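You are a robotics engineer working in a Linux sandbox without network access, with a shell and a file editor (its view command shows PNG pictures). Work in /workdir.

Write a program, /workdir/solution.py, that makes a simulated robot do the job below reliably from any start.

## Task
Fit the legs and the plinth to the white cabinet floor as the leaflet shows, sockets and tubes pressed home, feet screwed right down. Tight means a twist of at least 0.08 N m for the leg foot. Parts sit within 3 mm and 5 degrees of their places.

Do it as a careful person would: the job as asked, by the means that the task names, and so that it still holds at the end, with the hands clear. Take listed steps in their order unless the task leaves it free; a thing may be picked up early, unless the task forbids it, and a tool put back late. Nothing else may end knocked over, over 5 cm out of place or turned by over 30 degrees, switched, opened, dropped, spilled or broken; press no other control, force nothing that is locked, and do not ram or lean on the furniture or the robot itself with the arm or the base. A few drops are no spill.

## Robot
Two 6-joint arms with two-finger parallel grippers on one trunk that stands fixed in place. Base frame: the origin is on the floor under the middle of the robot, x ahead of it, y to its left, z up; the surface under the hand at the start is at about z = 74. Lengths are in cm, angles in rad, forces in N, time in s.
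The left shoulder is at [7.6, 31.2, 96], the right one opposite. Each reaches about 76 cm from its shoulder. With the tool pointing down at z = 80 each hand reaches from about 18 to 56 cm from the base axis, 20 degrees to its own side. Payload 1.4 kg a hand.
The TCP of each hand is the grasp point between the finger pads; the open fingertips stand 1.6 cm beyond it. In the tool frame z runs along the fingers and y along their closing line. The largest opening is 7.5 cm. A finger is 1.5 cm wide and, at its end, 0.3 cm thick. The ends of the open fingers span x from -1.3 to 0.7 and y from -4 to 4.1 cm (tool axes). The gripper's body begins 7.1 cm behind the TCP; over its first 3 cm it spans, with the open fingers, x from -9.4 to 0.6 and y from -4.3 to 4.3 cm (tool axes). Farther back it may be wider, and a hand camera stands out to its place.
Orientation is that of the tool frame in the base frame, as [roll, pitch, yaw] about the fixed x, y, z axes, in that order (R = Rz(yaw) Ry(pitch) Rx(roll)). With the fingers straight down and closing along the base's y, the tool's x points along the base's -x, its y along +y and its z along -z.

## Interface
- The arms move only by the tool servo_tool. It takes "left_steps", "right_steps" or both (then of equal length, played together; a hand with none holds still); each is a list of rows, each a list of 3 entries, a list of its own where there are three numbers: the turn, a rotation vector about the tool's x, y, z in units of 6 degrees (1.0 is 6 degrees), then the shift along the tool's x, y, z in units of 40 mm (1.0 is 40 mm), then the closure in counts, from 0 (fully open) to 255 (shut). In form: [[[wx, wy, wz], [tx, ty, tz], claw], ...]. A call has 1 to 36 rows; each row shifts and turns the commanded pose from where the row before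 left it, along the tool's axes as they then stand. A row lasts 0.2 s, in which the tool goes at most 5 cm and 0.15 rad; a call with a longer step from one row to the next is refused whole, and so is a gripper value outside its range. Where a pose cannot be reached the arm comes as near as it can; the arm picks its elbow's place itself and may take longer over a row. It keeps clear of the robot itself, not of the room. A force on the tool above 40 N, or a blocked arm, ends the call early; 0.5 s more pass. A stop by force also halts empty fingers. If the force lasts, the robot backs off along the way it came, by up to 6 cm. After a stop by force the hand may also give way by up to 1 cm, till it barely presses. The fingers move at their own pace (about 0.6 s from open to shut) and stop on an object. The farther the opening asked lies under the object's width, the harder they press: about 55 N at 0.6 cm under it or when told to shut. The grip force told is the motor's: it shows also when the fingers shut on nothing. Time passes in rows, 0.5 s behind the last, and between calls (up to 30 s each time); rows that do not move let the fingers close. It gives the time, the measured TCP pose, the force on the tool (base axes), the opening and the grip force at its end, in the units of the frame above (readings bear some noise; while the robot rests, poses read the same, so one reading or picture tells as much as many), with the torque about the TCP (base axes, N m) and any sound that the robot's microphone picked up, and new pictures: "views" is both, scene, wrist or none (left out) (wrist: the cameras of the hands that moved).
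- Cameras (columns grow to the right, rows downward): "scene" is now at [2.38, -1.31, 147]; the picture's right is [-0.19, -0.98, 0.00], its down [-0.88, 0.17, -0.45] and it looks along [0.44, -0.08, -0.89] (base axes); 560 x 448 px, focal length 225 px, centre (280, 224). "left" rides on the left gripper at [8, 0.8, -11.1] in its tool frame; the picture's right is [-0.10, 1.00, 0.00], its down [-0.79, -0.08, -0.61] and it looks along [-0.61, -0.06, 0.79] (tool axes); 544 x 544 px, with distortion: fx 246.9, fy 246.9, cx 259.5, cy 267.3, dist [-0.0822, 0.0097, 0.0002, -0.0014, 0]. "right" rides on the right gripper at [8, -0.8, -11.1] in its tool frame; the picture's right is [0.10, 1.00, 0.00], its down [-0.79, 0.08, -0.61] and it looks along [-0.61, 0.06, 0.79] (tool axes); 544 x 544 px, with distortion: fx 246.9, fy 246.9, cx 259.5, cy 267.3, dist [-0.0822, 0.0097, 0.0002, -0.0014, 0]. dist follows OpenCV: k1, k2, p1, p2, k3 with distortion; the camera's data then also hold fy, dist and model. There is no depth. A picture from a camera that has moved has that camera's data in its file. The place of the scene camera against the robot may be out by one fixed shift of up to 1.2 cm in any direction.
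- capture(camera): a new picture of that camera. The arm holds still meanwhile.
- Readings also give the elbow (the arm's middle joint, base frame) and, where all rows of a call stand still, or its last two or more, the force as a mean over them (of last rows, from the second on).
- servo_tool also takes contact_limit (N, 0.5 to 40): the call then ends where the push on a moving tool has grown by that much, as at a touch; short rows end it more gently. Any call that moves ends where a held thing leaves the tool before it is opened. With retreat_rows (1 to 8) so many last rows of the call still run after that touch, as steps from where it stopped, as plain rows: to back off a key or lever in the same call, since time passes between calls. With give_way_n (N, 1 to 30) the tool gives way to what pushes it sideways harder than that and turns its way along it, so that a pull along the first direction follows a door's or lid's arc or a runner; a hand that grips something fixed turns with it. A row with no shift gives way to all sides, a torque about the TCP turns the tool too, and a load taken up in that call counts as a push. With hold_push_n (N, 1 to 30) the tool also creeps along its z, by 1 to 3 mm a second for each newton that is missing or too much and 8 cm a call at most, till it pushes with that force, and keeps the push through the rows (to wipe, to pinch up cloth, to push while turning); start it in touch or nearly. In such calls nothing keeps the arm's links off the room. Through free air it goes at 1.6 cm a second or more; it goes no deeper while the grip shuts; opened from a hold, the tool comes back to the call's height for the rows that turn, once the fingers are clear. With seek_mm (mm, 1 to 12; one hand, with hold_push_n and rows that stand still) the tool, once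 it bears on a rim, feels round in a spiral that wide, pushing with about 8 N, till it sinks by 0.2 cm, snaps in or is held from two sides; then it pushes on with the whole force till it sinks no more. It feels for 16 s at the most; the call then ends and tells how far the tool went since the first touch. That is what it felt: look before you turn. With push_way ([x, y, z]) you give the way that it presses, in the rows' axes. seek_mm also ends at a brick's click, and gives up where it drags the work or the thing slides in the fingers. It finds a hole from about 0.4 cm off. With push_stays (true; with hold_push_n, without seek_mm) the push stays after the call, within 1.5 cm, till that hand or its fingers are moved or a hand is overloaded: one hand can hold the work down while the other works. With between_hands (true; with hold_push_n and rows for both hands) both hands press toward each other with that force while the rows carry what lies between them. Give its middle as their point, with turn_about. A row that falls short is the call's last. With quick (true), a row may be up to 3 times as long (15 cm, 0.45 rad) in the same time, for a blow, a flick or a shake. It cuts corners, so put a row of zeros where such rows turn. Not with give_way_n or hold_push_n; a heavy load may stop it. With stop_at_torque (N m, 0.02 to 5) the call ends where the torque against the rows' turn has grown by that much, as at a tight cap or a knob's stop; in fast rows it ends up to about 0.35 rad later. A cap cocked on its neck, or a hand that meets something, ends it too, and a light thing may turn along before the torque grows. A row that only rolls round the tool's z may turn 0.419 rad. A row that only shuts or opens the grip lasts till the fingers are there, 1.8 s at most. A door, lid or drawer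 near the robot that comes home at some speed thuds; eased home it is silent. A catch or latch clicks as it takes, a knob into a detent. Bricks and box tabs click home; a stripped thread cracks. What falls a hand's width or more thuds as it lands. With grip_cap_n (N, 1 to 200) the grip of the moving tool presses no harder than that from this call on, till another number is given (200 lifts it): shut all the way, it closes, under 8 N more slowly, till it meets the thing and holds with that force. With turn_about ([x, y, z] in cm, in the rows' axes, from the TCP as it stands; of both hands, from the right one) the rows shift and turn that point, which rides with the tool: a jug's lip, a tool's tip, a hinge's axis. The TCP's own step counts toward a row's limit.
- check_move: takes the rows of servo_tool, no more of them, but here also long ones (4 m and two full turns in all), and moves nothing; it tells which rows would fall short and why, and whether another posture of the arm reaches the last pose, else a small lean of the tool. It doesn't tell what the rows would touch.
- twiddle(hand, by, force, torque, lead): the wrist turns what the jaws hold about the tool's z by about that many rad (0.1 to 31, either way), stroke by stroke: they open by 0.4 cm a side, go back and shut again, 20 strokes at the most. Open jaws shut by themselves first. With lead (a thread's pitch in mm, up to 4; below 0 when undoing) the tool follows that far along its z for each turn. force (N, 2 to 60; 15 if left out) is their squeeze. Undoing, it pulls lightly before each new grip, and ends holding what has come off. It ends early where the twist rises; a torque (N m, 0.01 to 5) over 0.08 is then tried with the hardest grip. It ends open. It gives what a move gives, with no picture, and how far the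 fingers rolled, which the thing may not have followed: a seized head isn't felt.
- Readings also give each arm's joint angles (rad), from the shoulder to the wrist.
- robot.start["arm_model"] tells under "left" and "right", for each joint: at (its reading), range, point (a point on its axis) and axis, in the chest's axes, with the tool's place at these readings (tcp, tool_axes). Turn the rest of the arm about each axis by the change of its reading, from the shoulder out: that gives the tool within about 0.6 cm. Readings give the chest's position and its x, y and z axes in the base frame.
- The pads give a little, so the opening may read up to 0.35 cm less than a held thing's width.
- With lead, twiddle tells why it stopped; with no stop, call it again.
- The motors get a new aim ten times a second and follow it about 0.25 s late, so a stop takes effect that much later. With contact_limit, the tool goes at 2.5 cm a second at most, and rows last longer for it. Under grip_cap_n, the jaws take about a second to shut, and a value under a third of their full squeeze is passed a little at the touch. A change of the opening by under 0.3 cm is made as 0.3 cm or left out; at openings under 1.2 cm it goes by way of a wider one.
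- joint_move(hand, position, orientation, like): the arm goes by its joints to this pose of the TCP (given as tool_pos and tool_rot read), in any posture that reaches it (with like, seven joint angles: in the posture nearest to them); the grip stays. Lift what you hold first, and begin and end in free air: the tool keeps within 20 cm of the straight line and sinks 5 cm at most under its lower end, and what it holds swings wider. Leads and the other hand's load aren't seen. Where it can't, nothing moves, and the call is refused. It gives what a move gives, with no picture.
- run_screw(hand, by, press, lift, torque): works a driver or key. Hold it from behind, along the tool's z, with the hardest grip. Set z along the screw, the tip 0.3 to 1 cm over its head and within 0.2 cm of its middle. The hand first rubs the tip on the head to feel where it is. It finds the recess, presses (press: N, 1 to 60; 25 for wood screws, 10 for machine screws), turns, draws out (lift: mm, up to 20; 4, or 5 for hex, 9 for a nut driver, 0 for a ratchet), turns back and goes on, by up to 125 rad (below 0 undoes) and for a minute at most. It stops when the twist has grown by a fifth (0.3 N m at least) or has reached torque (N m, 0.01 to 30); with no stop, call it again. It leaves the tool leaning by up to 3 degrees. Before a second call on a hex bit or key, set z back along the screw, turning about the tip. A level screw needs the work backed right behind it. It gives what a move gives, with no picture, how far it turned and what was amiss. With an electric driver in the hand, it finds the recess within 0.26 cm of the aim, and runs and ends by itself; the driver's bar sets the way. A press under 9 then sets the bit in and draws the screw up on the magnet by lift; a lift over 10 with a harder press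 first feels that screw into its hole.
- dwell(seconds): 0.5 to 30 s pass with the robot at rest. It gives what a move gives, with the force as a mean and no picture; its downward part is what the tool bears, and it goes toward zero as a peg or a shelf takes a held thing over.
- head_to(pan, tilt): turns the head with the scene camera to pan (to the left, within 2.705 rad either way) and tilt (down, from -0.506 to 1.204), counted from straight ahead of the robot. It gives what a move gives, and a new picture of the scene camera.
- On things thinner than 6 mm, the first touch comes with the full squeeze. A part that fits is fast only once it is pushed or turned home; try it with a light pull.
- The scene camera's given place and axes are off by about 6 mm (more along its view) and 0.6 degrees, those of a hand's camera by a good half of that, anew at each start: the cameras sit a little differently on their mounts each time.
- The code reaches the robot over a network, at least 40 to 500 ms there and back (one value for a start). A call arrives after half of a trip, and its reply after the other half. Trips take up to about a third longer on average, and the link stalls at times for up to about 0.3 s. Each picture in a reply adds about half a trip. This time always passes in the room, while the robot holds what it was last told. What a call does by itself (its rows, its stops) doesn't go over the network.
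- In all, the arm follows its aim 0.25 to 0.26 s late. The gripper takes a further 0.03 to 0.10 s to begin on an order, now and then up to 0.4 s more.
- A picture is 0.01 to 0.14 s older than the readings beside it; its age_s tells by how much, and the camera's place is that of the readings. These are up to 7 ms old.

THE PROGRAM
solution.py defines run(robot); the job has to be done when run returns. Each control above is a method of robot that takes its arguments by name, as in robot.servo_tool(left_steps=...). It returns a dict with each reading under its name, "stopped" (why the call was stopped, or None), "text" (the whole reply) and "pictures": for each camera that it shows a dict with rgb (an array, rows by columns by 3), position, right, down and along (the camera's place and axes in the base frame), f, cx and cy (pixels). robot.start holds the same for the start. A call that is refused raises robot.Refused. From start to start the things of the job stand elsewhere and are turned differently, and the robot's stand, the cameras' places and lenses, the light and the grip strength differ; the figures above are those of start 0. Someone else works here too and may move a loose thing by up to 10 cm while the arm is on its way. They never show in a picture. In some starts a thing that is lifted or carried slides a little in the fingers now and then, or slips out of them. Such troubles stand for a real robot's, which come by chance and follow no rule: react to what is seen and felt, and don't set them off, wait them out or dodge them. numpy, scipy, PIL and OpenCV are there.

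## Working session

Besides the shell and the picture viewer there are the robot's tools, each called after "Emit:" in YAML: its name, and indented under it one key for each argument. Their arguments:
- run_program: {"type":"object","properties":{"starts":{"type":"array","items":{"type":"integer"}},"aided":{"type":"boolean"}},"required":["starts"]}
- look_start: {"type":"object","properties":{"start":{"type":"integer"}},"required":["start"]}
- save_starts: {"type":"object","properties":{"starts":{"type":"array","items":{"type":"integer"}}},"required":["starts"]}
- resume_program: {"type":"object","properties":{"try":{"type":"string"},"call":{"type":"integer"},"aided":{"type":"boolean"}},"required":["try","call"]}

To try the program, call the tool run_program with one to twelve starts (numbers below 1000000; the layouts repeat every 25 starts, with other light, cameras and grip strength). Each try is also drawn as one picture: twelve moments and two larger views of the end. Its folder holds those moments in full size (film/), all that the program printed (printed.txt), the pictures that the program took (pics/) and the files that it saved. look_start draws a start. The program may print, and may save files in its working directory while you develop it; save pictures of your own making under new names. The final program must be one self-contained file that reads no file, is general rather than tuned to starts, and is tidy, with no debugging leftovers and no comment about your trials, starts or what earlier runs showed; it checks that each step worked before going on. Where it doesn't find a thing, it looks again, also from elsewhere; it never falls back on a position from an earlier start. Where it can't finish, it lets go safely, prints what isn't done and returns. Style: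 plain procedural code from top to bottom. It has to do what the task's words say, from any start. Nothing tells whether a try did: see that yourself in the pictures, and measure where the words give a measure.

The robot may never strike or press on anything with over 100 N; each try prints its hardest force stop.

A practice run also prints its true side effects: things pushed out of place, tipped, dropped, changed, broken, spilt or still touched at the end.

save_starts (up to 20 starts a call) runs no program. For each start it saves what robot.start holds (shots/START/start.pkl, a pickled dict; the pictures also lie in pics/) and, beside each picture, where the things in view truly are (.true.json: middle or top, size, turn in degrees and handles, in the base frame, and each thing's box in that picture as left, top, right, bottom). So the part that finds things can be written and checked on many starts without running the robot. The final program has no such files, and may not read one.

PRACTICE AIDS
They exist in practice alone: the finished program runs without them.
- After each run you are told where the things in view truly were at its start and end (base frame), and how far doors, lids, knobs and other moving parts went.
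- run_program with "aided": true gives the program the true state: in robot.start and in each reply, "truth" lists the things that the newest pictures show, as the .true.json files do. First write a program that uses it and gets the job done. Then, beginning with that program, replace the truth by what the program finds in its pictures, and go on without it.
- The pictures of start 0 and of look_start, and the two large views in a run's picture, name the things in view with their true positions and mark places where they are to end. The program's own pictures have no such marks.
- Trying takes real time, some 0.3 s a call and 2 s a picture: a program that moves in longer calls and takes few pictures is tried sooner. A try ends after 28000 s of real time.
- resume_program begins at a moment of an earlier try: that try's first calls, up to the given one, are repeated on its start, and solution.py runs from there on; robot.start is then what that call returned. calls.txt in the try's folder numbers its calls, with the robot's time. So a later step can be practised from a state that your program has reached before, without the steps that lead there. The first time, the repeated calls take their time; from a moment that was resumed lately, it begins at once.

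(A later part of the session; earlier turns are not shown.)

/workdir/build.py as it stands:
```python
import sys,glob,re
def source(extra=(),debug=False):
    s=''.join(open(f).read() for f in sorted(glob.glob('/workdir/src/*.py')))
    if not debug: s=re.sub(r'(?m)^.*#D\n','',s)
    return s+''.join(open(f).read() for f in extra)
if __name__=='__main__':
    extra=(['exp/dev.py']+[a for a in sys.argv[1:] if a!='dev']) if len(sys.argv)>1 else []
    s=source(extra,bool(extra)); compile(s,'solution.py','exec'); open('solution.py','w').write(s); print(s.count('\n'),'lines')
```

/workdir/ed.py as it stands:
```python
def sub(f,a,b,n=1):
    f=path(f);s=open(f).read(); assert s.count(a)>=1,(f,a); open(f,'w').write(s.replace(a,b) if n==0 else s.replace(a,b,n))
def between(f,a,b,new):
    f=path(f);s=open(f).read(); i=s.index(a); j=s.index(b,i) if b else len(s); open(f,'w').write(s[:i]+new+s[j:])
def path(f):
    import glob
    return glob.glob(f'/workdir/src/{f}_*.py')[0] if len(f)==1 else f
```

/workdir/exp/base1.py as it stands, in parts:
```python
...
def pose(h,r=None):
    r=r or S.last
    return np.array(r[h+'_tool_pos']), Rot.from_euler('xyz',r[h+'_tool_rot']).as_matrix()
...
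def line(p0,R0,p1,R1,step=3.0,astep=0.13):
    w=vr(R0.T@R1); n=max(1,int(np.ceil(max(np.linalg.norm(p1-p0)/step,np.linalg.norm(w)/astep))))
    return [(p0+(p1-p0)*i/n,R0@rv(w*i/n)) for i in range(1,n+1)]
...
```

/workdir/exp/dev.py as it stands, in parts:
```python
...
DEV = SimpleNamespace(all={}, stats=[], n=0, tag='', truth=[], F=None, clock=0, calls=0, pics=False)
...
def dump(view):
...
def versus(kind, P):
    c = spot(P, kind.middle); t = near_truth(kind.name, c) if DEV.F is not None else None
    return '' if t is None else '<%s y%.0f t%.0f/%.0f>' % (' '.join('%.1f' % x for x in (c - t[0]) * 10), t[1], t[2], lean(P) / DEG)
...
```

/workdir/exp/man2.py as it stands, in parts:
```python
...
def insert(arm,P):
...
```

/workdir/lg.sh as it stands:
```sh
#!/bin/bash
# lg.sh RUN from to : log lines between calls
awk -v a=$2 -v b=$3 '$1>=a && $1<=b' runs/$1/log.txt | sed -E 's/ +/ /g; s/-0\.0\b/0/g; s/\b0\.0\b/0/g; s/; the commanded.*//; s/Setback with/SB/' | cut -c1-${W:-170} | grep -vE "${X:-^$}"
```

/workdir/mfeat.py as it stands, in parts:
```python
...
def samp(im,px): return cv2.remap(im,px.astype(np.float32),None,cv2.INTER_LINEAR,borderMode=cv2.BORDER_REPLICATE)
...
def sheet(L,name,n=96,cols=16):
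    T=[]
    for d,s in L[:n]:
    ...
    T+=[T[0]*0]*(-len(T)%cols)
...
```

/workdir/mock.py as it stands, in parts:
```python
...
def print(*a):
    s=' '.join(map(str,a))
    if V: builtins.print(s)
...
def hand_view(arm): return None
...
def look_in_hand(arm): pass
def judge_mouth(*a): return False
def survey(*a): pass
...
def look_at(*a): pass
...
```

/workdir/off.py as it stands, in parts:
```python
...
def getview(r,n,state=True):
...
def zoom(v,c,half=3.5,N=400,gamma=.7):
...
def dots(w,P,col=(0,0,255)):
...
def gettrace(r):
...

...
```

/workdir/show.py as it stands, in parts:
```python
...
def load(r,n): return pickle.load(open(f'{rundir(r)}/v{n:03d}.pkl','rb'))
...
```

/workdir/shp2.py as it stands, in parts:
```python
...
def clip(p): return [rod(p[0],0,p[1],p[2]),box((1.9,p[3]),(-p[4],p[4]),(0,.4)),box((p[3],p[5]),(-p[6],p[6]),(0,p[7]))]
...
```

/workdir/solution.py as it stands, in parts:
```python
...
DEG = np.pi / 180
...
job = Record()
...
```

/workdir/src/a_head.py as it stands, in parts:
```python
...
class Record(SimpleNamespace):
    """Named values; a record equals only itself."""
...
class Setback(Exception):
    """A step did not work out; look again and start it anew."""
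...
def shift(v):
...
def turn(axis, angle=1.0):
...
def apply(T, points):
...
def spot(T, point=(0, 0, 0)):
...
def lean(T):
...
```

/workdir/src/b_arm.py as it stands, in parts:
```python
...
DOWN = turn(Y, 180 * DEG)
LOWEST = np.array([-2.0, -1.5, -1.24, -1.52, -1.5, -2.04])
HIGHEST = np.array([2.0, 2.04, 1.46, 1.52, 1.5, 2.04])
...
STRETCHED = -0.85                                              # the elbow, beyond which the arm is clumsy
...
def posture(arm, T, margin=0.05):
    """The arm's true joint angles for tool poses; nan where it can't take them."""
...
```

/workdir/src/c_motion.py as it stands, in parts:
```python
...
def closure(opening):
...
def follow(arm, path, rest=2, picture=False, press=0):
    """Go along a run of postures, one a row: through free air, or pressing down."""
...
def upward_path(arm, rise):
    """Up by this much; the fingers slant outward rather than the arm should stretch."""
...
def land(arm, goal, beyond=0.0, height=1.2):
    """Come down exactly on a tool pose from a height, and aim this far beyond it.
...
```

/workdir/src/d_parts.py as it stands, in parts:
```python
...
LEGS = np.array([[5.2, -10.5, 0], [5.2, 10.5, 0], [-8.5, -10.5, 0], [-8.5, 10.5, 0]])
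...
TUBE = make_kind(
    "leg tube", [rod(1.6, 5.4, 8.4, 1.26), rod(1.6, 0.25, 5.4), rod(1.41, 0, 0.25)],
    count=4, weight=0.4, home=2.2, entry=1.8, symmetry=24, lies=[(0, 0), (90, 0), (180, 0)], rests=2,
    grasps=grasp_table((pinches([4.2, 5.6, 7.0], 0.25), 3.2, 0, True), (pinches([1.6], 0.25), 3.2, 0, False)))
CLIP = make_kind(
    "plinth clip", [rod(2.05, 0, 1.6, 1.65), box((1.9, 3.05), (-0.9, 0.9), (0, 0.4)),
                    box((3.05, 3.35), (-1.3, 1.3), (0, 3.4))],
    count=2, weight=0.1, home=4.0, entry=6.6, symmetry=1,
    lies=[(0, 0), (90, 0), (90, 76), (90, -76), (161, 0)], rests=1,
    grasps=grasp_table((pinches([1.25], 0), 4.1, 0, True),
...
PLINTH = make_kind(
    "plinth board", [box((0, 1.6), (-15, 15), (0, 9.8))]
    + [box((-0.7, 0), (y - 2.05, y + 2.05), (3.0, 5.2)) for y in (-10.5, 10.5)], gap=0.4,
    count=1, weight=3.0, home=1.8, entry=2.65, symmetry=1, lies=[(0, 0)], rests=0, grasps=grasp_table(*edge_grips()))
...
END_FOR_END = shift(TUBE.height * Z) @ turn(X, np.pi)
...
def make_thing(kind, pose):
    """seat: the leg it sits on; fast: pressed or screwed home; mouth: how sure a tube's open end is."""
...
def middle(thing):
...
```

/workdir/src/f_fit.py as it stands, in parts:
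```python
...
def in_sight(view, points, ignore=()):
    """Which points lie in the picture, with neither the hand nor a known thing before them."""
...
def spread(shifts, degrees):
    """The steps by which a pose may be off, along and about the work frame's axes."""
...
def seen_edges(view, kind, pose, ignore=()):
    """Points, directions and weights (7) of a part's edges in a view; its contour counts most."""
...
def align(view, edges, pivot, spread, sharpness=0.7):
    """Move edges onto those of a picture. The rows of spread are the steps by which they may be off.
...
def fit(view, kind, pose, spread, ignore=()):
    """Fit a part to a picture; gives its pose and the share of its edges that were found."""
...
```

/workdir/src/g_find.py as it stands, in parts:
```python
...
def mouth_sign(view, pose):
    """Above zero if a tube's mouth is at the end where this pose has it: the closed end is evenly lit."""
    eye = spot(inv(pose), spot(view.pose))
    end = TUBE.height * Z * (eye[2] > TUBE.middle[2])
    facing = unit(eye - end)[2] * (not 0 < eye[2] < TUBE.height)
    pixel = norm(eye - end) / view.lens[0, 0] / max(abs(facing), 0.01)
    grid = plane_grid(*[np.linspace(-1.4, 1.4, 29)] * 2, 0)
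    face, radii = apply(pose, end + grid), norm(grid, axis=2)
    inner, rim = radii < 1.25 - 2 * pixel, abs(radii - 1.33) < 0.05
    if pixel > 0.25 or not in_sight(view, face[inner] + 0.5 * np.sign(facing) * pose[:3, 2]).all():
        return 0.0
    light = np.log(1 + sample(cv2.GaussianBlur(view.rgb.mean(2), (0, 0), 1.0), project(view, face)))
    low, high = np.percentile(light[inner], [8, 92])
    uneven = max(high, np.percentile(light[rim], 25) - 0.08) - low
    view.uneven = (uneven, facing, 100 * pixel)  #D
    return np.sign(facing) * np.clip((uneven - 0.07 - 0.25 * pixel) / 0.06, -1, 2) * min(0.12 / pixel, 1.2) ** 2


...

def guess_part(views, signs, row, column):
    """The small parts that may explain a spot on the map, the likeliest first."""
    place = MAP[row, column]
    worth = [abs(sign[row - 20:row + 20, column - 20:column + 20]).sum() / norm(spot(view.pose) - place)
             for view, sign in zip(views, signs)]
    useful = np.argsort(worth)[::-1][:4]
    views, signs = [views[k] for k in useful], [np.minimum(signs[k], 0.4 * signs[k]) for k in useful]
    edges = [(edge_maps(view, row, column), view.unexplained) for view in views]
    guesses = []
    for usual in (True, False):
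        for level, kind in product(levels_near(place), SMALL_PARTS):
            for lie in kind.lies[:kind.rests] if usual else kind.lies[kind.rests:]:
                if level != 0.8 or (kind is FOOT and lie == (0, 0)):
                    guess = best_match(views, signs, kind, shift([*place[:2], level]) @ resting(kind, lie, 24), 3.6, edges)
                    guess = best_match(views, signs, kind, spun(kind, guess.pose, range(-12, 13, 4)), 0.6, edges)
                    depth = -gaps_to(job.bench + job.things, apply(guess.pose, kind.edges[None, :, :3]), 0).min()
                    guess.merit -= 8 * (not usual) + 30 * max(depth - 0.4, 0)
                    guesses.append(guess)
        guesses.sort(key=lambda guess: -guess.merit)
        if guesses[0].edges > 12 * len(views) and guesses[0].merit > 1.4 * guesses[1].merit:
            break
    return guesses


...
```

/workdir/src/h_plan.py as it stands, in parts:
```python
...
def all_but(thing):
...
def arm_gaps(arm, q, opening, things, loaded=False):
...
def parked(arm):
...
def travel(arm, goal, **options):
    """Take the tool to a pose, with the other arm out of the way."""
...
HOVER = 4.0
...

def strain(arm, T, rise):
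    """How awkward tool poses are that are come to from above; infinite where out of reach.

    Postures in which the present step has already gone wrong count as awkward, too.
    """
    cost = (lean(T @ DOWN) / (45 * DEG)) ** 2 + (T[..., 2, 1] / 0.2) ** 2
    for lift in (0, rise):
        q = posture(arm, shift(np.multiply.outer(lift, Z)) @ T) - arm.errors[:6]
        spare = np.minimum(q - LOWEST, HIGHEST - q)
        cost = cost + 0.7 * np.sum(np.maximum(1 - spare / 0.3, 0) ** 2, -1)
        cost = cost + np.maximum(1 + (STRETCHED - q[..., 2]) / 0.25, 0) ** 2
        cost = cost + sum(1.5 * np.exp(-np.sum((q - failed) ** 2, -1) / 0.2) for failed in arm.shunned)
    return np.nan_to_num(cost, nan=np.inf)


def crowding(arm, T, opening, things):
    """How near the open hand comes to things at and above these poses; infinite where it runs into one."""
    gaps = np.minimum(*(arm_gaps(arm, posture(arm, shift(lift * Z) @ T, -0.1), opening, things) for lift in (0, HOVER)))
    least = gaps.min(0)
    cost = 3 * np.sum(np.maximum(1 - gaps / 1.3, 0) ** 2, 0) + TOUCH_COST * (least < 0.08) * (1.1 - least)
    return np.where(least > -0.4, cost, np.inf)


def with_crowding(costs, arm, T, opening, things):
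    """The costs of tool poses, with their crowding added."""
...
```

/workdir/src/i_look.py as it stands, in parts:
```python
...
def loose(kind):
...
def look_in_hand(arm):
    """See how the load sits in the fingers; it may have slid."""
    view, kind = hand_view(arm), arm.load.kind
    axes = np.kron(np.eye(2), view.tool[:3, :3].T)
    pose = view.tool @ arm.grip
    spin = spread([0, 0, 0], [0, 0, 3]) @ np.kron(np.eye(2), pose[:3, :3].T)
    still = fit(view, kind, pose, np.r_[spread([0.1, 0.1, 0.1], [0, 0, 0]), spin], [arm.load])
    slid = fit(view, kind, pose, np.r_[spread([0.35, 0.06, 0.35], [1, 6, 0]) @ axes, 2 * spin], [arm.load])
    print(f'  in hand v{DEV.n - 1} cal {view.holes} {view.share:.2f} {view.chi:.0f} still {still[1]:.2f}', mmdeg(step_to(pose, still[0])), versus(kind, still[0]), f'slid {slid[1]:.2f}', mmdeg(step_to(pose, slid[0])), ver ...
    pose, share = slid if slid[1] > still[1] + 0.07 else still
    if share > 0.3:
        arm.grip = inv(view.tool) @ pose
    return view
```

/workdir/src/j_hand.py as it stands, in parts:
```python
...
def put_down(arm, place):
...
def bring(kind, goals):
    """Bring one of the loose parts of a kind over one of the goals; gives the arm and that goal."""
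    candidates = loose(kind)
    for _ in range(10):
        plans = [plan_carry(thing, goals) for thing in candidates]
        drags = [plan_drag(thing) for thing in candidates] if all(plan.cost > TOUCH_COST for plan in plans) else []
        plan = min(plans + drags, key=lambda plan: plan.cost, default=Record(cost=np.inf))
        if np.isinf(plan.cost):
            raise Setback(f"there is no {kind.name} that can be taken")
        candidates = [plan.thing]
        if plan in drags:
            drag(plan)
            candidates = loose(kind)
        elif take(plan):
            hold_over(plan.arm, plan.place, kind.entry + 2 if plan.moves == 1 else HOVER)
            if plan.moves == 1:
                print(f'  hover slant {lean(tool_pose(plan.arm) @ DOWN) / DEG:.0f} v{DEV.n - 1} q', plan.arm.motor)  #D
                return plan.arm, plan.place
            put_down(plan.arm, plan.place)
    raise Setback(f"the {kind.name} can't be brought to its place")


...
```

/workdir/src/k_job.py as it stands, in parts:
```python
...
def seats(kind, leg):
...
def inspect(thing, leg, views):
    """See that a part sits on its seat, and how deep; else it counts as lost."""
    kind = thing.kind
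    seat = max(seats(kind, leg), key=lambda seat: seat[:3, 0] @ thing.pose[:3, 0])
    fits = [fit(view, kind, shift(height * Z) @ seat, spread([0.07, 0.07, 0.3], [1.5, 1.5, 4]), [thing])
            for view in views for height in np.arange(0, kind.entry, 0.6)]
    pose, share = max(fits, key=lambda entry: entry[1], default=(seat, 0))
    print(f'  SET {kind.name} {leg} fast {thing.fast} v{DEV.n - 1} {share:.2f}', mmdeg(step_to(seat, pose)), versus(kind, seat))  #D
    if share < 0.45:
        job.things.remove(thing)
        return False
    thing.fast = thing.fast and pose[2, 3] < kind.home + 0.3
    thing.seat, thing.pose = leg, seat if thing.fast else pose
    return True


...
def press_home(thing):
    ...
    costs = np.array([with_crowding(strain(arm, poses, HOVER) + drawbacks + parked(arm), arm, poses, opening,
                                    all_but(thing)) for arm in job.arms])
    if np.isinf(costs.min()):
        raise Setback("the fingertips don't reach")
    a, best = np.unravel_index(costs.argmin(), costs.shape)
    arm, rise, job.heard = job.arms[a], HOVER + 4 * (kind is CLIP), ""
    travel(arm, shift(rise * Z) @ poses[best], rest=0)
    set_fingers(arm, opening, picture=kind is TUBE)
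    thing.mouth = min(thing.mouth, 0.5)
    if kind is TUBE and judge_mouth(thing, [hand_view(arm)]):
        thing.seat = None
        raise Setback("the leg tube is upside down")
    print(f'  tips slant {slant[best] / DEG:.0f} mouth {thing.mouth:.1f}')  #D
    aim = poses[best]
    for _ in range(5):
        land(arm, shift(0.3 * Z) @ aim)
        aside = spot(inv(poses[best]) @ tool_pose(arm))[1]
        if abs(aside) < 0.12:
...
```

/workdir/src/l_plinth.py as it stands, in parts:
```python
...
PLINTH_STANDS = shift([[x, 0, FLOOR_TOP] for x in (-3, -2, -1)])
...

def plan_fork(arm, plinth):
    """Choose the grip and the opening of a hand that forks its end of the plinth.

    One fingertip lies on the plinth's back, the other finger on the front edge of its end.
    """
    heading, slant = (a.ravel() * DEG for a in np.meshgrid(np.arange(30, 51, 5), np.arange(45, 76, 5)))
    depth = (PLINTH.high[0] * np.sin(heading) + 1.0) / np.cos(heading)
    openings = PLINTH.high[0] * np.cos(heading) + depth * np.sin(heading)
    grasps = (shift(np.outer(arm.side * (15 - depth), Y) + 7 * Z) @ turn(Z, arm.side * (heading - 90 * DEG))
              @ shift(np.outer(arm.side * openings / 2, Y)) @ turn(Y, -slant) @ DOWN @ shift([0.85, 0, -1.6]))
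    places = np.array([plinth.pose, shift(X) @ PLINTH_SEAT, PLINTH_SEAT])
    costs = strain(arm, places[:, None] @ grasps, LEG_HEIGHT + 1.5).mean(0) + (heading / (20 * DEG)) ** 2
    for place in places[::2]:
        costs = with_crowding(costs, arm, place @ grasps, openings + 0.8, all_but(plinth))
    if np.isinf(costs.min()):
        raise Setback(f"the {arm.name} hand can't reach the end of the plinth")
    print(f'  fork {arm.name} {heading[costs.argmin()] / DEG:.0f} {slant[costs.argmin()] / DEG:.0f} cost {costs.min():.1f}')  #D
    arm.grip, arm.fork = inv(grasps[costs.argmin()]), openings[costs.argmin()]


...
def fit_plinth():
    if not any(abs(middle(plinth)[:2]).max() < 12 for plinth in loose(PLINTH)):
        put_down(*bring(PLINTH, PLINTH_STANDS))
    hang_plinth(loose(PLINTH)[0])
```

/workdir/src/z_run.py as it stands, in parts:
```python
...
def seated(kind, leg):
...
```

View /workdir/v/a.png

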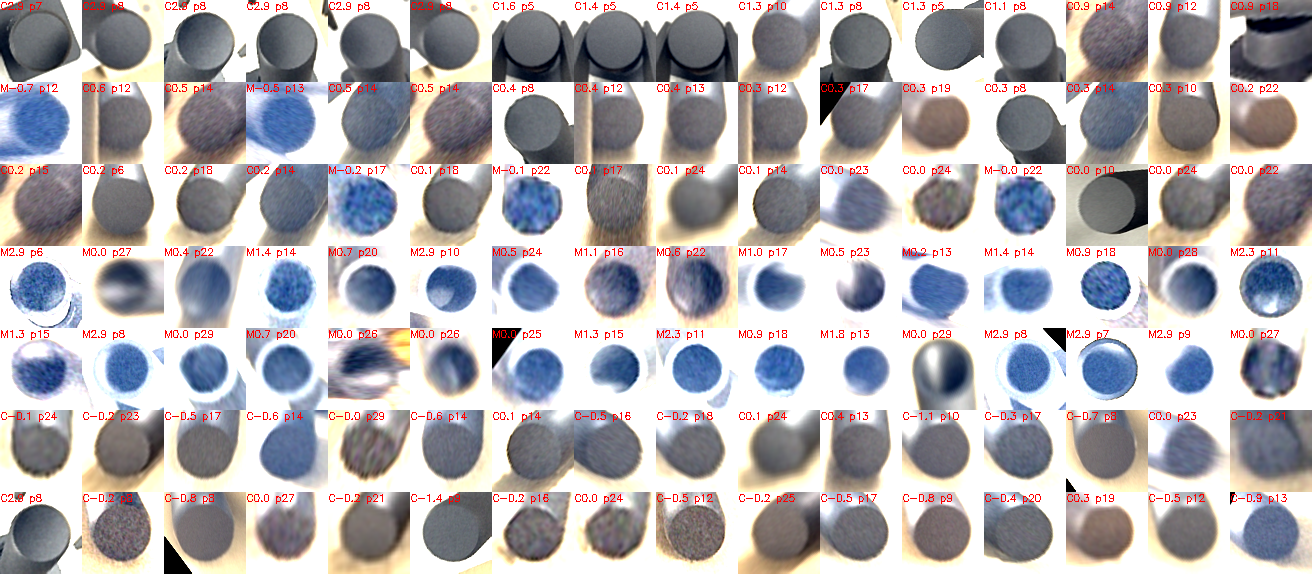

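```bash
cd /workdir && cat > /tmp/a.py <<'E'
import sys;sys.path.insert(0,'.')
from mfeat import *
from scipy.stats import rankdata
D=[d for d in D if d['pixel']<.25];y=np.array([d['label'] for d in D]);P=np.array([d['pixel'] for d in D]);ly=np.array([d['lying'] for d in D])
G=np.stack(np.meshgrid(g,g,indexing='ij'),-1)
def feats(d):
    p=d['pixel'];f={}
    for b in (.6,1.):
        L=np.log(1+samp(cv2.GaussianBlur(d['crop'].astype(np.float32).mean(2),(0,0),b),d['px']))
        S=(L+L[::-1,::-1])/2;inner=R<1.25-2*p
        lo,hi=np.percentile(L[inner],[8,92]);f['old%g'%b]=max(hi,np.percentile(L[abs(R-1.33)<.05],25)-.08)-lo
        A=np.c_[np.ones(inner.sum()),G[inner]];c=np.linalg.lstsq(A,L[inner],rcond=None)[0];Fl=L-c[0]-G@c[1:]
        f['grad%g'%b]=np.hypot(*c[1:]);f['res%g'%b]=np.ptp(np.percentile(Fl[inner],[8,92]))
        for r in (1.15,1.22,1.28,1.34,1.4):
            ring=abs(R-r)<.05
            for q in (10,25,50):
                f['ring%g r%g q%d'%(b,r,q)]=np.percentile(Fl[ring],q)-np.mean(Fl[R<.7])
    return f
F=[feats(d) for d in D];res=[]
for k in F[0]:
    x=np.array([f[k] for f in F]);best=None
    for s in np.arange(0,1.6,.1):
        z=x-s*P
        for th in np.percentile(z,np.arange(15,50,.5)):
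            w=np.minimum(.12/P,1.2)**2;e=np.sum(w*((z>th)!=(y>0)))
            if best is None or e<best[0]: best=(round(e,1),k,round(s,1),round(th,3),int(((z<=th)&(y>0)).sum()),int(((z>th)&(y<0)).sum()))
    res.append(best)
for r in sorted(res)[:12]+[r for r in res if r[1][:3] in('old','gra','res')]: print(*r)
pickle.dump(F,open('/tmp/F.pkl','wb'))
k=sorted(res)[0][1];x=np.array([f[k] for f in F]);x2=np.array([f['res1'] for f in F])
im=np.full((500,1200,3),255,np.uint8)
for a,b,p,l,L in zip(x,x2,P,y,ly):
    col=((255,0,0) if L else (255,200,0)) if l>0 else ((0,0,255) if L else (0,150,255))
    cv2.circle(im,(int(p*2400),int(400-min(a,.39)*1000)),2,col,-1);cv2.circle(im,(620+int(min(b,.37)*1500),int(400-min(a-sorted(res)[0][2]*p,.39)*1000)),2,col,-1)
for v in (0,.1,.2): cv2.line(im,(0,int(400-v*1000)),(1200,int(400-v*1000)),(0,0,0))
cv2.imwrite('v/a.png',im)
E
python3 /tmp/a.py
```

```text
21.8 res1 0.0 0.068 34 7
22.3 old0.6 0.0 0.159 21 8
22.8 ring0.6 r1.28 q50 0.1 0.066 25 29
23.4 old1 0.0 0.155 20 11
25.8 ring0.6 r1.22 q50 0.2 -0.001 32 27
30.4 ring1 r1.22 q50 0.5 -0.009 44 22
32.1 ring1 r1.28 q50 0.0 0.106 29 38
32.7 ring0.6 r1.34 q50 0.2 0.118 42 29
33.2 ring0.6 r1.15 q50 0.1 0.0 44 17
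35.9 ring1 r1.15 q50 0.2 -0.002 49 22
37.2 res0.6 0.0 0.084 49 13
42.2 ring1 r1.34 q50 0.7 0.056 54 32
22.3 old0.6 0.0 0.159 21 8
77.7 grad0.6 0.4 0.012 61 43
37.2 res0.6 0.0 0.084 49 13
23.4 old1 0.0 0.155 20 11
78.8 grad1 0.3 0.023 53 48
21.8 res1 0.0 0.068 34 7
```

View /workdir/v/a.png

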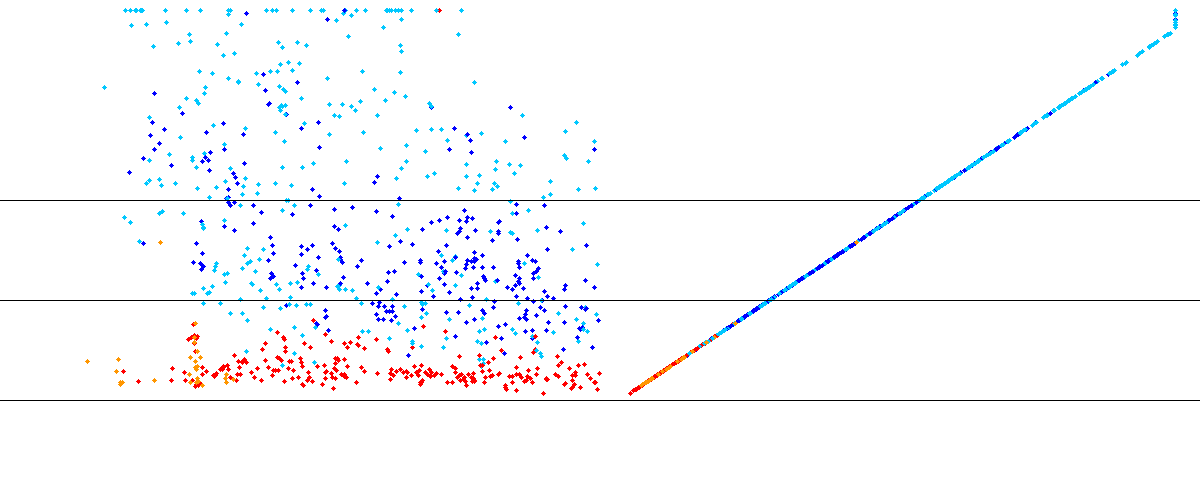

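```bash
cd /workdir && cat > /tmp/a.py <<'E'
import sys,itertools;sys.path.insert(0,'.')
from mfeat import *
D=[d for d in D if d['pixel']<.25];y=np.array([d['label'] for d in D]);P=np.array([d['pixel'] for d in D]);ly=np.array([d['lying'] for d in D])
F=pickle.load(open('/tmp/F.pkl','rb'));Xs={k:np.array([f[k] for f in F]) for k in F[0]};w=np.minimum(.12/P,1.2)**2;res=[]
for k in Xs:
    best=None
    for a in (.1,.2,.3,.4,.5,.7,1):
      for s in (-.1,0,.1,.2):
        z=Xs['res1']+a*Xs[k]-s*P
        for th in np.percentile(z,np.arange(25,36,.25)):
            e=np.sum(w*np.clip(1-y*(z-th)/(.02*(1+a)),0,2))
            if best is None or e<best[0]: best=(round(e,1),k,a,s,round(th,3),int(((z<=th)&(y>0)).sum()),int(((z>th)&(y<0)).sum()))
    res.append(best)
res.sort()
for r in res[:8]: print(*r)
_,k,a,s,th,*_=[r for r in res if r[1].startswith('ring1')][0];z=(Xs['res1']+a*Xs[k]-s*P-th)/.04;S=np.clip(z,-1,2)*w
print(k,'closed',np.percentile(z[y<0],[5,25,50,75,95]).round(1),'mouth',np.percentile(z[y>0],[2,5,25,50]).round(1))
o=np.argsort(S*y);sheet([(D[i],S[i]) for i in o[:32]],'v/a.png',32);print([(D[i]['run'],D[i]['n']) for i in o[:8]])
E
python3 /tmp/a.py
```

```text
14.0 ring0.6 r1.22 q50 1 0.1 0.099 9 11
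15.4 ring0.6 r1.28 q50 0.5 0 0.111 9 9
17.2 ring0.6 r1.34 q50 0.4 0 0.124 9 4
17.8 ring1 r1.22 q50 0.7 0.1 0.103 9 7
17.9 ring1 r1.34 q50 0.3 -0.1 0.134 6 4
18.2 ring1 r1.28 q50 0.4 0 0.117 8 8
19.8 ring1 r1.15 q50 0.5 -0.1 0.109 8 6
20.2 ring0.6 r1.15 q50 0.7 -0.1 0.103 10 3
ring1 r1.22 q50 closed [-2.6 -2.2 -1.9 -1.5 -0.2] mouth [0.3 0.9 4.4 6.7]
[('020_start10', 46), ('018_start20', 18), ('024_start9', 7), ('024_start3', 15), ('015_start16', 12), ('022_start19', 42), ('024_start11', 79), ('019_start19', 57)]
```

View /workdir/v/a.png

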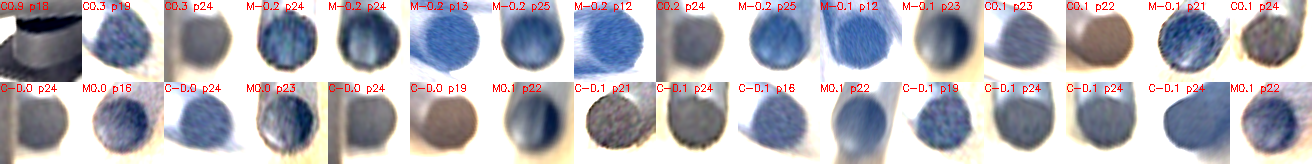

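```bash
cd /workdir && cat > /tmp/p.py <<'E'
from ed import *
sub('g','''where this pose has it: the closed end is evenly lit."""''','''where this pose has it: a closed end shades off evenly."""''')
sub('g','abs(radii - 1.33) < 0.05','abs(radii - 1.28) < 0.05')
between('g','    low, high = np.percentile(light[inner]','def judge_mouth','''    light -= (grid + Z) @ np.linalg.lstsq(grid[inner] + Z, light[inner], rcond=None)[0]
    uneven = np.ptp(np.percentile(light[inner], [8, 92])) + 0.4 * (np.median(light[rim]) - light[radii < 0.7].mean())
    view.uneven = (uneven, facing, 100 * pixel)  #D
    return np.sign(facing) * np.clip((uneven - 0.115) / 0.05, -1.3, 2) * min(0.12 / pixel, 1.2) ** 2


''')
sub('g','''def guess_part(''','''def upside_down(thing, views):
    """Whether a thing is a tube that a look from near by shows with its mouth down."""
    thing.mouth = min(thing.mouth, 0.5)
    return thing.kind is TUBE and judge_mouth(thing, views)


def guess_part(''')
sub('i','''        arm.grip = inv(view.tool) @ pose
    return view
''','''        arm.grip, arm.load.pose = inv(view.tool) @ pose, pose
        if pose[2, 2] > 0.9 and upside_down(arm.load, [view]):
            arm.grip = arm.grip @ END_FOR_END
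            raise Setback("the leg tube is upside down")
''')
sub('k','''    thing.mouth = min(thing.mouth, 0.5)
    if kind is TUBE and judge_mouth(thing, [hand_view(arm)]):''','''    if kind is TUBE and upside_down(thing, [hand_view(arm)]):''')
sub('k','''    thing.fast = thing.fast and pose[2, 3] < kind.home + 0.3
    thing.seat, thing.pose = leg, seat if thing.fast else pose
    return True
''','''    thing.fast = thing.fast and pose[2, 3] < kind.home + (0.6 if "snap" in job.heard else 0.3)
    thing.pose = seat if thing.fast else pose
    thing.seat = leg if thing.fast or not upside_down(thing, views) else None
    return thing.seat == leg
''')
sub('j','''    candidates = loose(kind)
    for _ in range(10):''','''    candidates = [thing for thing in loose(kind) if norm((middle(thing) - spot(goals[0]))[:2]) < 6] or loose(kind)
    for _ in range(10):''')
sub('l','''def plan_fork(''','''def clip_yaw(clip, views):
    """Find how far a clip is turned on its tube."""
    seat, yaws = seats(CLIP, clip.seat)[0], np.arange(-180, 180, 6) * DEG
    shares = np.zeros(len(yaws))
    for view in views:
        shares += [fit(view, CLIP, pose, spread([0.1, 0.1, 0.1], [0, 0, 2]), [clip])[1] for pose in seat @ turn(Z, yaws)]
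    yaw = yaws[np.argmax(shares - 0.02 * abs(yaws))]
    clip.pose = seat @ turn(Z, yaw)
    print(f'  clip {clip.seat} v{DEV.n - 1} yaw {yaw / DEG:.0f} share {shares.max():.2f} median {np.median(shares):.2f}', versus(CLIP, clip.pose))  #D
    return yaw


def plan_nudge(clip, yaw):
    """The arm, and the poses of its shut fingers, that push a clip's tab round toward the plinth's side."""
    side, tube = np.sign(yaw), shift(LEGS[clip.seat])
    goal = make_thing(CLIP, clip.pose @ turn(Z, -side * min(abs(yaw), 50 * DEG)))
    tips = spot(tube @ turn(Z, yaw + side * np.linspace(55 * DEG, 15 * DEG - min(abs(yaw), 50 * DEG), 40)), [3.2, 0, 6.4])
    heading, slant, roll = (a.ravel() * DEG for a in np.meshgrid(range(-120, 121, 10), range(0, 76, 5), range(0, 360, 15)))
    hands = turn(Z, heading) @ turn(Y, -slant) @ turn(Z, roll) @ DOWN @ shift([0.1, 0, -1.45])
    best = Record(cost=np.inf)
    for arm in job.arms:
        costs = sum(joint_strain(arm, shift(tip) @ hands) for tip in (tips[0] + HOVER * Z, tips[0], tips[-1]))
        costs = with_crowding(costs + slant ** 2 + parked(arm), arm, shift(tips[0]) @ hands, 0, job.things + job.bench)
        for tip in tips[[15, 30]]:
            costs = with_crowding(costs, arm, shift(tip) @ hands, 0, all_but(clip))
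        if costs.min() < best.cost:
            best = Record(cost=costs.min(), arm=arm, poses=shift(tips) @ hands[costs.argmin()])
    if np.isinf(best.cost):
        raise Setback("the fingertips don't reach the clip's tab")
    gaps = arm_gaps(best.arm, posture(best.arm, best.poses, -0.1), 0, [goal])[0]
    print(f'  nudge {best.arm.name} cost {best.cost:.1f} z', best.poses[0][:3, 2], 'y', best.poses[0][:3, 1], np.argmax(gaps <= max(gaps.min(), 0)))  #D
    return best.arm, best.poses[:1 + np.argmax(gaps <= max(gaps.min(), 0))]


def square_clip(clip):
    """A clip is free to turn on its tube; see that its tab faces the plinth's place."""
    for _ in range(8):
        views = []
        look_at(apply(clip.pose, np.array([[3.2, -1, 3.6], [3.2, 1, 3.6]])), Z, 20, views, 2)
        yaw = clip_yaw(clip, views)
        if abs(yaw) < 8 * DEG:
            return
        arm, poses = plan_nudge(clip, yaw)
        arm.claw = closure(0)
        travel(arm, shift(HOVER * Z) @ poses[0], rest=0)
        land(arm, poses[0], height=HOVER)
        follow(arm, posture(arm, poses[::-2][::-1], -0.1))
        follow(arm, np.vstack([posture(arm, poses[:-13:-4], -0.1)]), rest=0)
        follow(arm, upward_path(arm, HOVER), rest=0)
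    raise Setback("a plinth clip does not face the plinth's side")


def plan_fork(''')
sub('l','''        put_down(*bring(PLINTH, PLINTH_STANDS))
''','''        put_down(*bring(PLINTH, PLINTH_STANDS))
    for leg in range(CLIP.count):
        square_clip(seated(CLIP, leg))
''')
between('h','def strain(','def crowding(','''def joint_strain(arm, T):
    """How near tool poses bring the joints to their ends; infinite where out of reach.

    Postures in which the present step has already gone wrong count as strained, too.
    """
    q = posture(arm, T) - arm.errors[:6]
    cost = 0.7 * np.sum(np.maximum(1 - np.minimum(q - LOWEST, HIGHEST - q) / 0.3, 0) ** 2, -1)
    cost += np.maximum(1 + (STRETCHED - q[..., 2]) / 0.25, 0) ** 2
    cost += sum(1.5 * np.exp(-np.sum((q - failed) ** 2, -1) / 0.2) for failed in arm.shunned)
    return np.nan_to_num(cost, nan=np.inf)


def strain(arm, T, rise):
    """How awkward tool poses are that are come to from above."""
    return ((lean(T @ DOWN) / (45 * DEG)) ** 2 + (T[..., 2, 1] / 0.2) ** 2
            + joint_strain(arm, T) + joint_strain(arm, shift(rise * Z) @ T))


''')
E
python3 /tmp/p.py; cat > /tmp/a.py <<'E'
exec(open('off.py').read())
for r in ('024_start2','024_start3'):
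    last=None
    for t in gettrace(r):
        c=sorted([(round(x['centre'][1]),round(x['yaw'])+90) for x in t.truth or [] if x['name']=='plinth clip' and abs(x['centre'][2]-79.7)<.3])
        if c and c!=last: print(r[-1],t.call,c,end=' | ')
        last=c or last
    print()
E
python3 /tmp/a.py | cut -c1-1800; W=170 ./lg.sh 024_start2 545 590
```

```text
2 244 [(-36, -15)] | 2 249 [(-14, 1)] | 2 283 [(-14, 1), (6, -1)] | 2 388 [(-14, 1), (6, 0)] | 2 390 [(-14, 1), (6, 1)] | 2 396 [(-14, 1), (6, -2)] | 2 397 [(-14, 3), (6, -2)] | 2 405 [(-14, 3), (7, 46)] | 2 441 [(-14, 3), (7, 47)] | 2 578 [(-14, 3), (7, 51)] | 2 579 [(-14, 3), (7, 61)] | 2 582 [(-14, 3), (7, 62)] | 2 585 [(-14, 3), (7, 124)] | 
3 218 [(-38, 115)] | 3 237 [(-25, -1)] | 3 246 [(-47, 21), (-25, -1)] | 3 247 [(-25, -1)] | 3 251 [(-24, 21)] | 3 256 [(-24, 21), (-4, -1)] | 3 325 [(-24, 21), (-4, -2)] | 3 368 [(-24, 21), (-4, -3)] | 
 546 1965 v109 shut [-1.1 0 1.4 | 4.67 13.1 end [-0.8 -0.8 0 | -0.5 0.2 -0.6] 4.67 0.12 190 z 8.58 0.76 <0.5 -0.2 -0.2 y118 t0/1>
 550 1982 v110 shut [-0.7 0.1 1.9 | 4.73 7.9 end [1.6 2.8 -2.7 | 0 -0.1 1.8] 4.67 0.39 190 z 8.45 0.71 <0.7 0.2 -0.5 y13 t0/0>
 554 1995 v111 shut [-3.2 2.3 -0.7 | 4.67 14.2 end [3.9 6.0 -3.5 | 0.7 -0.2 2.7] 4.64 0.53 75 z 8.49 0.70 <0.4 0 -0.1 y13 t0/1>
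 555 1998 take plinth board [ 0. -42. 5.] right slant 10 moves 1 cost 6
 557 2008 close v112 0.52 cover 0.71 cal 0 0.75 3 [1.4 2.0 0 | 0 0 0.9] <6.6 -1.0 0 y-180 t0/0>
 560 2017 shut 1.46 [0.5 1.0 2.7 | -0.3 -0.4 -0.1]
 562 2026 in hand v113 cal 0 0.81 1 still 0.84 [-0.2 0 -4.7 | 0 0 0] <0.4 5.8 -4.0 y-90 t1/0> slid 0.94 [-0.1 0 -5.1 | 0.5 -0.1 0] <0.4 5.4 -4.5 y-90 t1/0>
 562 2026 hover slant 10 v113 q [ 0.59 0.91 -0.71 1.23 0.16 -0.95]
 566 2036 fork right 30 45 cost 3.7
 567 2042 close v114 0.68 cover 0.09 cal 0 0.75 1 [0.5 -4.6 -0.1 | 0 0 0.4] <1.0 1.4 -0.1 y-90 t0/0>
 567 2042 fork left 30 45 cost 3.8
 568 2049 close v115 0.68 cover 0.19 cal 0 0.77 2 [0 -4.0 -0.1 | 0 0 0.1] <1.0 -2.6 -0.2 y-90 t0/0>
 573 2064 bear [-2.95 -0.86 1.78] [[-5.9, -10.6, 0.1], [3.0, 0.3, 2.7]] [2.19, 2.51] [[1.6, 5.2, -1.8], [2.8, -6.4, -0.9]] 
 574 2069 bear [-2.95 -0.86 13.28] [[-12.6, -6.4, -6.9], [4.0, -4.8, 2.7]] [2.13, 2.58] [[-4.1, 7.5, -7.8], [1.7, -8.3, -6.6]] 
 575 2074 bear [ 9.55 0. 13.3 ] [[-12.6, -10.0, 1.2], [7.7, -3.6, -0.4]] [2.58, 2.53] [[-16.9, 7.0, 0.8], [-14.0, -4.6, -4.8]] 
 576 2077 bear [9.55 0. 6.05] [[-7.6, -9.9, 3.3], [10.2, -3.4, 4.7]] [2.62, 2.53] [[-0.4, 9.4, 4.0], [0.1, -7.3, 0.8]] 
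 577 2079 bear [9.25 0. 5.75] [[-6.3, -6.8, 1.3], [7.3, -2.1, 4.1]] [2.68, 2.51] [[9.5, 4.0, 0.1], [17.4, -7.5, -2.7]] 
 578 2080 bear [8.95 0. 5.45] [[-6.0, -4.3, -3.9], [3.7, -1.1, 1.2]] [2.72, 2.49] [[13.1, 3.4, -0.7], [17.1, -7.8, -4.5]] 
 579 2082 bear [8.95 0. 5.45] [[-3.2, 4.0, -3.8], [2.2, 4.0, 2.1]] [2.74, 2.43] [[-0.2, 3.6, 0], [5.5, -4.7, -2.5]] 
 580 2083 bear [8.95 0. 5.45] [[-3.1, 4.0, -3.7], [2.1, 4.0, 1.9]] [2.74, 2.43] [[5.4, 1.9, -0.4], [-0.5, -4.2, -2.8]] 
 581 2085 bear [8.95 0. 5.45] [[-3.0, 4.0, -3.6], [2.0, 4.0, 2.1]] [2.74, 2.43] [[4.7, 2.6, -0.5], [2.3, -3.8, -3.1]] 
 582 2087 bear [8.95 0. 5.45] [[-3.0, 4.7, -3.5], [1.1, 4.1, 1.9]] [2.75, 2.43] [[7.8, 2.3, -0.5], [-0.6, -2.6, -3.4]] 
 583 2088 bear [8.95 0. 5.45] [[-2.9, 5.0, -3.8], [1.0, 4.1, 2.0]] [2.75, 2.43] [[12.4, 1.5, 0.2], [1.0, -3.2, -3.5]] 
 584 2090 bear [8.95 0. 5.45] [[-3.2, 4.8, -3.9], [1.2, 3.8, 2.2]] [2.75, 2.43] [[10.8, 1.3, 1.5], [1.7, -2.7, -2.4]] 
 587 2095 SB plinth board 1: a move was stopped: stopped in row 5 (right hand): the held thing left the tool
```

```bash
cd /workdir && grep -c "def square_clip" src/l_plinth.py; cat > /tmp/a.py <<'E'
exec(open('off.py').read())
for r,ns in (('024_start2',(75,80,90,95,113,114,115)),('024_start3',(62,66,70,76))):
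    for n in ns:
        v=getview(r,n);DEV.n=n+1
        for leg in (0,1):
            c=seated(CLIP,leg)
            if c and norm(spot(v.pose)-spot(c.pose))<28 and in_sight(v,apply(c.pose,CLIP.edges[:,:3]),[c]).mean()>.2:
                t0=time.time();print(r[-1],'d%.0f'%norm(spot(v.pose)-spot(c.pose)),'vis %.2f'%in_sight(v,apply(c.pose,CLIP.edges[:,:3]),[c]).mean(),end='');clip_yaw(c,[v])
print(time.time()-t0)
v=getview('024_start2',115)
for leg in (0,1):
    for yaw in (-120,-47,-15,15,47,120):
        c=seated(CLIP,leg);c.pose=seats(CLIP,leg)[0]@turn(Z,yaw*DEG);t0=time.time();print(leg,yaw,end='')
        try: plan_nudge(c,yaw*DEG)
        except Setback as e: print(e)
    c.pose=seats(CLIP,leg)[0]
print(time.time()-t0)
E
python3 /tmp/a.py
```

```text
1
2 d18 vis 0.60  clip 1 v75 yaw 24 share 0.84 median 0.51 <-0.1 3.6 -0.0 y-92 t0/0>
2 d18 vis 0.59  clip 1 v80 yaw 24 share 0.88 median 0.49 <1.9 -2.4 -0.0 y-44 t0/0>
2 d22 vis 0.47  clip 0 v95 yaw 6 share 0.81 median 0.61 <0.5 -0.3 -0.0 y-87 t0/0>
2 d25 vis 0.63  clip 0 v114 yaw 60 share 0.77 median 0.49 <-2.7 4.6 -0.0 y-87 t0/0>
2 d24 vis 0.63  clip 1 v115 yaw -60 share 0.81 median 0.48 <-0.8 -10.6 -0.0 y-43 t0/0>
3 d20 vis 0.75  clip 0 v62 yaw 18 share 0.74 median 0.55 <0.2 0.0 -0.0 y-69 t0/0>
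3 d19 vis 0.55  clip 0 v66 yaw -36 share 0.79 median 0.56 <-0.7 -5.8 -0.0 y-69 t0/0>
3 d23 vis 0.49  clip 1 v70 yaw 6 share 0.86 median 0.59 <-0.5 1.7 -0.0 y-92 t0/0>
3 d18 vis 0.77  clip 1 v76 yaw 90 share 0.91 median 0.61 <-7.0 7.5 -0.0 y-92 t1/0>
0.7458503246307373
0 -120  nudge right cost 9.7 z [ 0.2   0.17 -0.97] y [0.88 0.4  0.25] 33
0 -47  nudge right cost 4.3 z [ 0.28  0.77 -0.57] y [-0.72  0.57  0.41] 32
0 -15  nudge right cost 3.6 z [ 0.13  0.75 -0.64] y [-0.8   0.47  0.38] 27
0 15  nudge left cost 8.3 z [ 0.38 -0.66 -0.64] y [-0.53  0.41 -0.74] 31
0 47  nudge left cost 10.4 z [ 0.45 -0.54 -0.71] y [-0.01  0.79 -0.61] 35
0 120  nudge right cost 10.4 z [ 0.24 -0.09 -0.97] y [-0.91  0.33 -0.26] 33
1 -120  nudge right cost 11.0 z [ 0.24  0.09 -0.97] y [0.91 0.33 0.26] 33
1 -47  nudge right cost 6.0 z [ 0.32  0.56 -0.77] y [0.15 0.77 0.62] 34
1 -15  nudge right cost 7.2 z [ 0.11  0.63 -0.77] y [0.92 0.23 0.32] 31
1 15  nudge left cost 3.5 z [ 0.14 -0.81 -0.57] y [ 0.8   0.43 -0.41] 27
1 47  nudge left cost 4.1 z [ 0.31 -0.85 -0.42] y [ 0.74  0.49 -0.45] 33
1 120  nudge left cost 8.0 z [ 0.16 -0.89 -0.42] y [0.98 0.17 0.  ] 34
0.7441227436065674
```

```bash
cd /workdir && cat > /tmp/a.py <<'E'
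exec(open('off.py').read())
T=[]
for r,n,leg in [(2,75,1),(2,80,1),(2,95,0),(2,114,0),(2,115,1),(3,62,0),(3,66,0),(3,76,1)]:
    v=getview(f'024_start{r}',n);w=zoom(v,LEGS[leg]+6*Z,6,300);t=[t for t in DEV.truth if t['name']=='plinth clip'];t=min(t,key=lambda t:norm(t['centre']-DEV.F-LEGS[leg]))
    P=seats(CLIP,leg)[0]@turn(Z,(t['yaw']+90)*DEG);dots(w,apply(P,np.array([[3.2,y,z] for y in(-1.3,1.3) for z in (0,3.4)])));T.append(w.im)
cv2.imwrite('v/a.png',np.vstack([np.hstack(T[:4]),np.hstack(T[4:])]))
E
python3 /tmp/a.py
```

```text
(no output)
```

View /workdir/v/a.png

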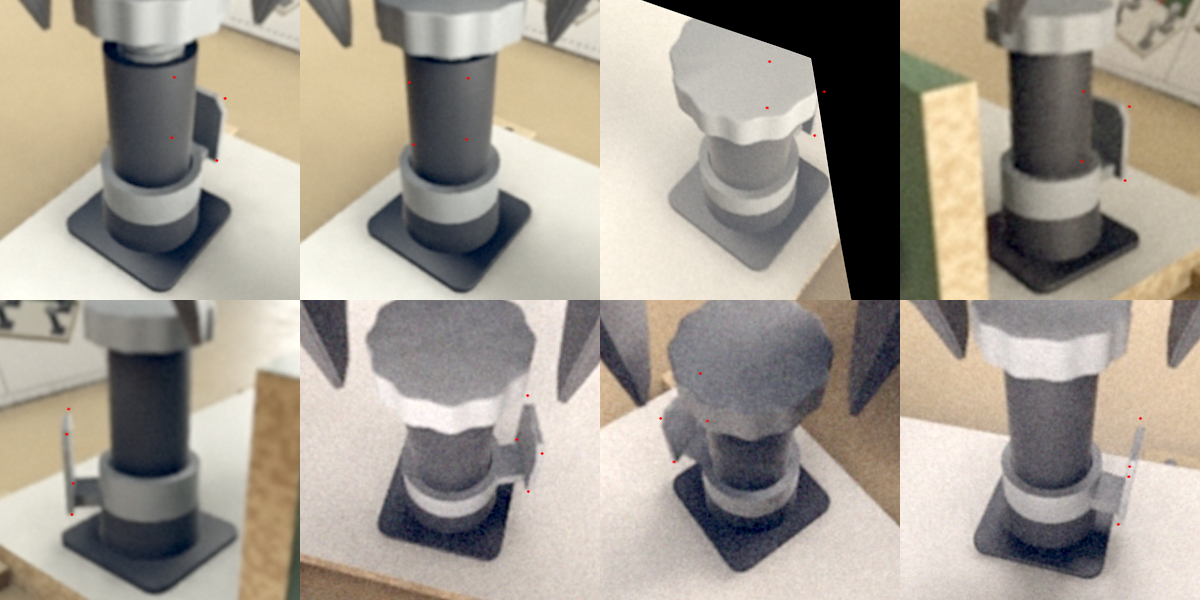

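```bash
cd /workdir && cat > /tmp/p.py <<'E'
from ed import *
between('l','def clip_yaw','def plan_nudge','''def clip_yaw(clip, views):
    """Find how far a clip is turned on its tube."""
    yaws = np.arange(-180, 180, 4) * DEG
    poses, merits = seats(CLIP, clip.seat) @ turn(Z, yaws), -0.1 * abs(yaws)
    for view, (k, pose) in product(views, enumerate(poses)):
        edges = seen_edges(view, CLIP, pose, [clip])
        merits[k] += (align(view, edges, spot(pose), spread([0.1, 0.1, 0.1], [0, 0, 0]))[1] - 0.45) * edges[:, 6].sum()
    clip.pose = poses[merits.argmax()]
    print(f'  clip {clip.seat} v{DEV.n - 1} yaw {yaws[merits.argmax()] / DEG:.0f} merit {merits.max():.1f} rival {merits[abs(yaws - yaws[merits.argmax()]) > .4].max():.1f}', versus(CLIP, clip.pose))  #D
    return yaws[merits.argmax()]


''')
E
python3 /tmp/p.py; cat > /tmp/a.py <<'E'
exec(open('off.py').read())
for r,leg,nss in ((2,1,[(75,),(80,),(115,),(80,115)]),(2,0,[(95,),(114,),(95,114)]),(3,0,[(62,),(66,),(62,66)]),(3,1,[(70,),(76,),(70,76)])):
    for ns in nss:
        vs=[getview(f'024_start{r}',n) for n in ns];DEV.n=ns[-1]+1;print(r,ns,end='');clip_yaw(seated(CLIP,leg),vs)
E
python3 /tmp/a.py
```

```text
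2 (75,)  clip 1 v75 yaw 52 merit 5.9 rival 5.9 <-2.0 6.1 -0.0 y-92 t0/0>
2 (80,)  clip 1 v80 yaw 24 merit 8.3 rival 5.6 <1.9 -2.4 -0.0 y-44 t0/0>
2 (115,)  clip 1 v115 yaw 44 merit 5.0 rival 4.2 <0.7 -0.5 -0.0 y-43 t0/0>
2 (80, 115)  clip 1 v115 yaw 44 merit 8.9 rival 3.9 <0.7 -0.5 -0.0 y-43 t0/0>
2 (95,)  clip 0 v95 yaw 40 merit 5.9 rival 5.9 <-1.0 3.2 -0.0 y-87 t0/0>
2 (114,)  clip 0 v114 yaw 60 merit 5.2 rival 2.5 <-2.7 4.6 -0.0 y-87 t0/0>
2 (95, 114)  clip 0 v114 yaw 60 merit 11.1 rival 7.8 <-2.7 4.6 -0.0 y-87 t0/0>
3 (62,)  clip 0 v62 yaw 20 merit 6.7 rival 4.7 <0.1 0.2 -0.0 y-69 t0/0>
3 (66,)  clip 0 v66 yaw 20 merit 5.7 rival 5.5 <0.1 0.2 -0.0 y-69 t0/0>
3 (62, 66)  clip 0 v66 yaw 20 merit 12.5 rival 7.9 <0.1 0.2 -0.0 y-69 t0/0>
3 (70,)  clip 1 v70 yaw 0 merit 7.4 rival 6.5 <-0.5 1.0 -0.0 y-92 t0/0>
3 (76,)  clip 1 v76 yaw 0 merit 8.1 rival 8.0 <-0.5 1.0 -0.0 y-92 t1/0>
3 (70, 76)  clip 1 v76 yaw 0 merit 15.4 rival 11.8 <-0.5 1.0 -0.0 y-92 t1/0>
```

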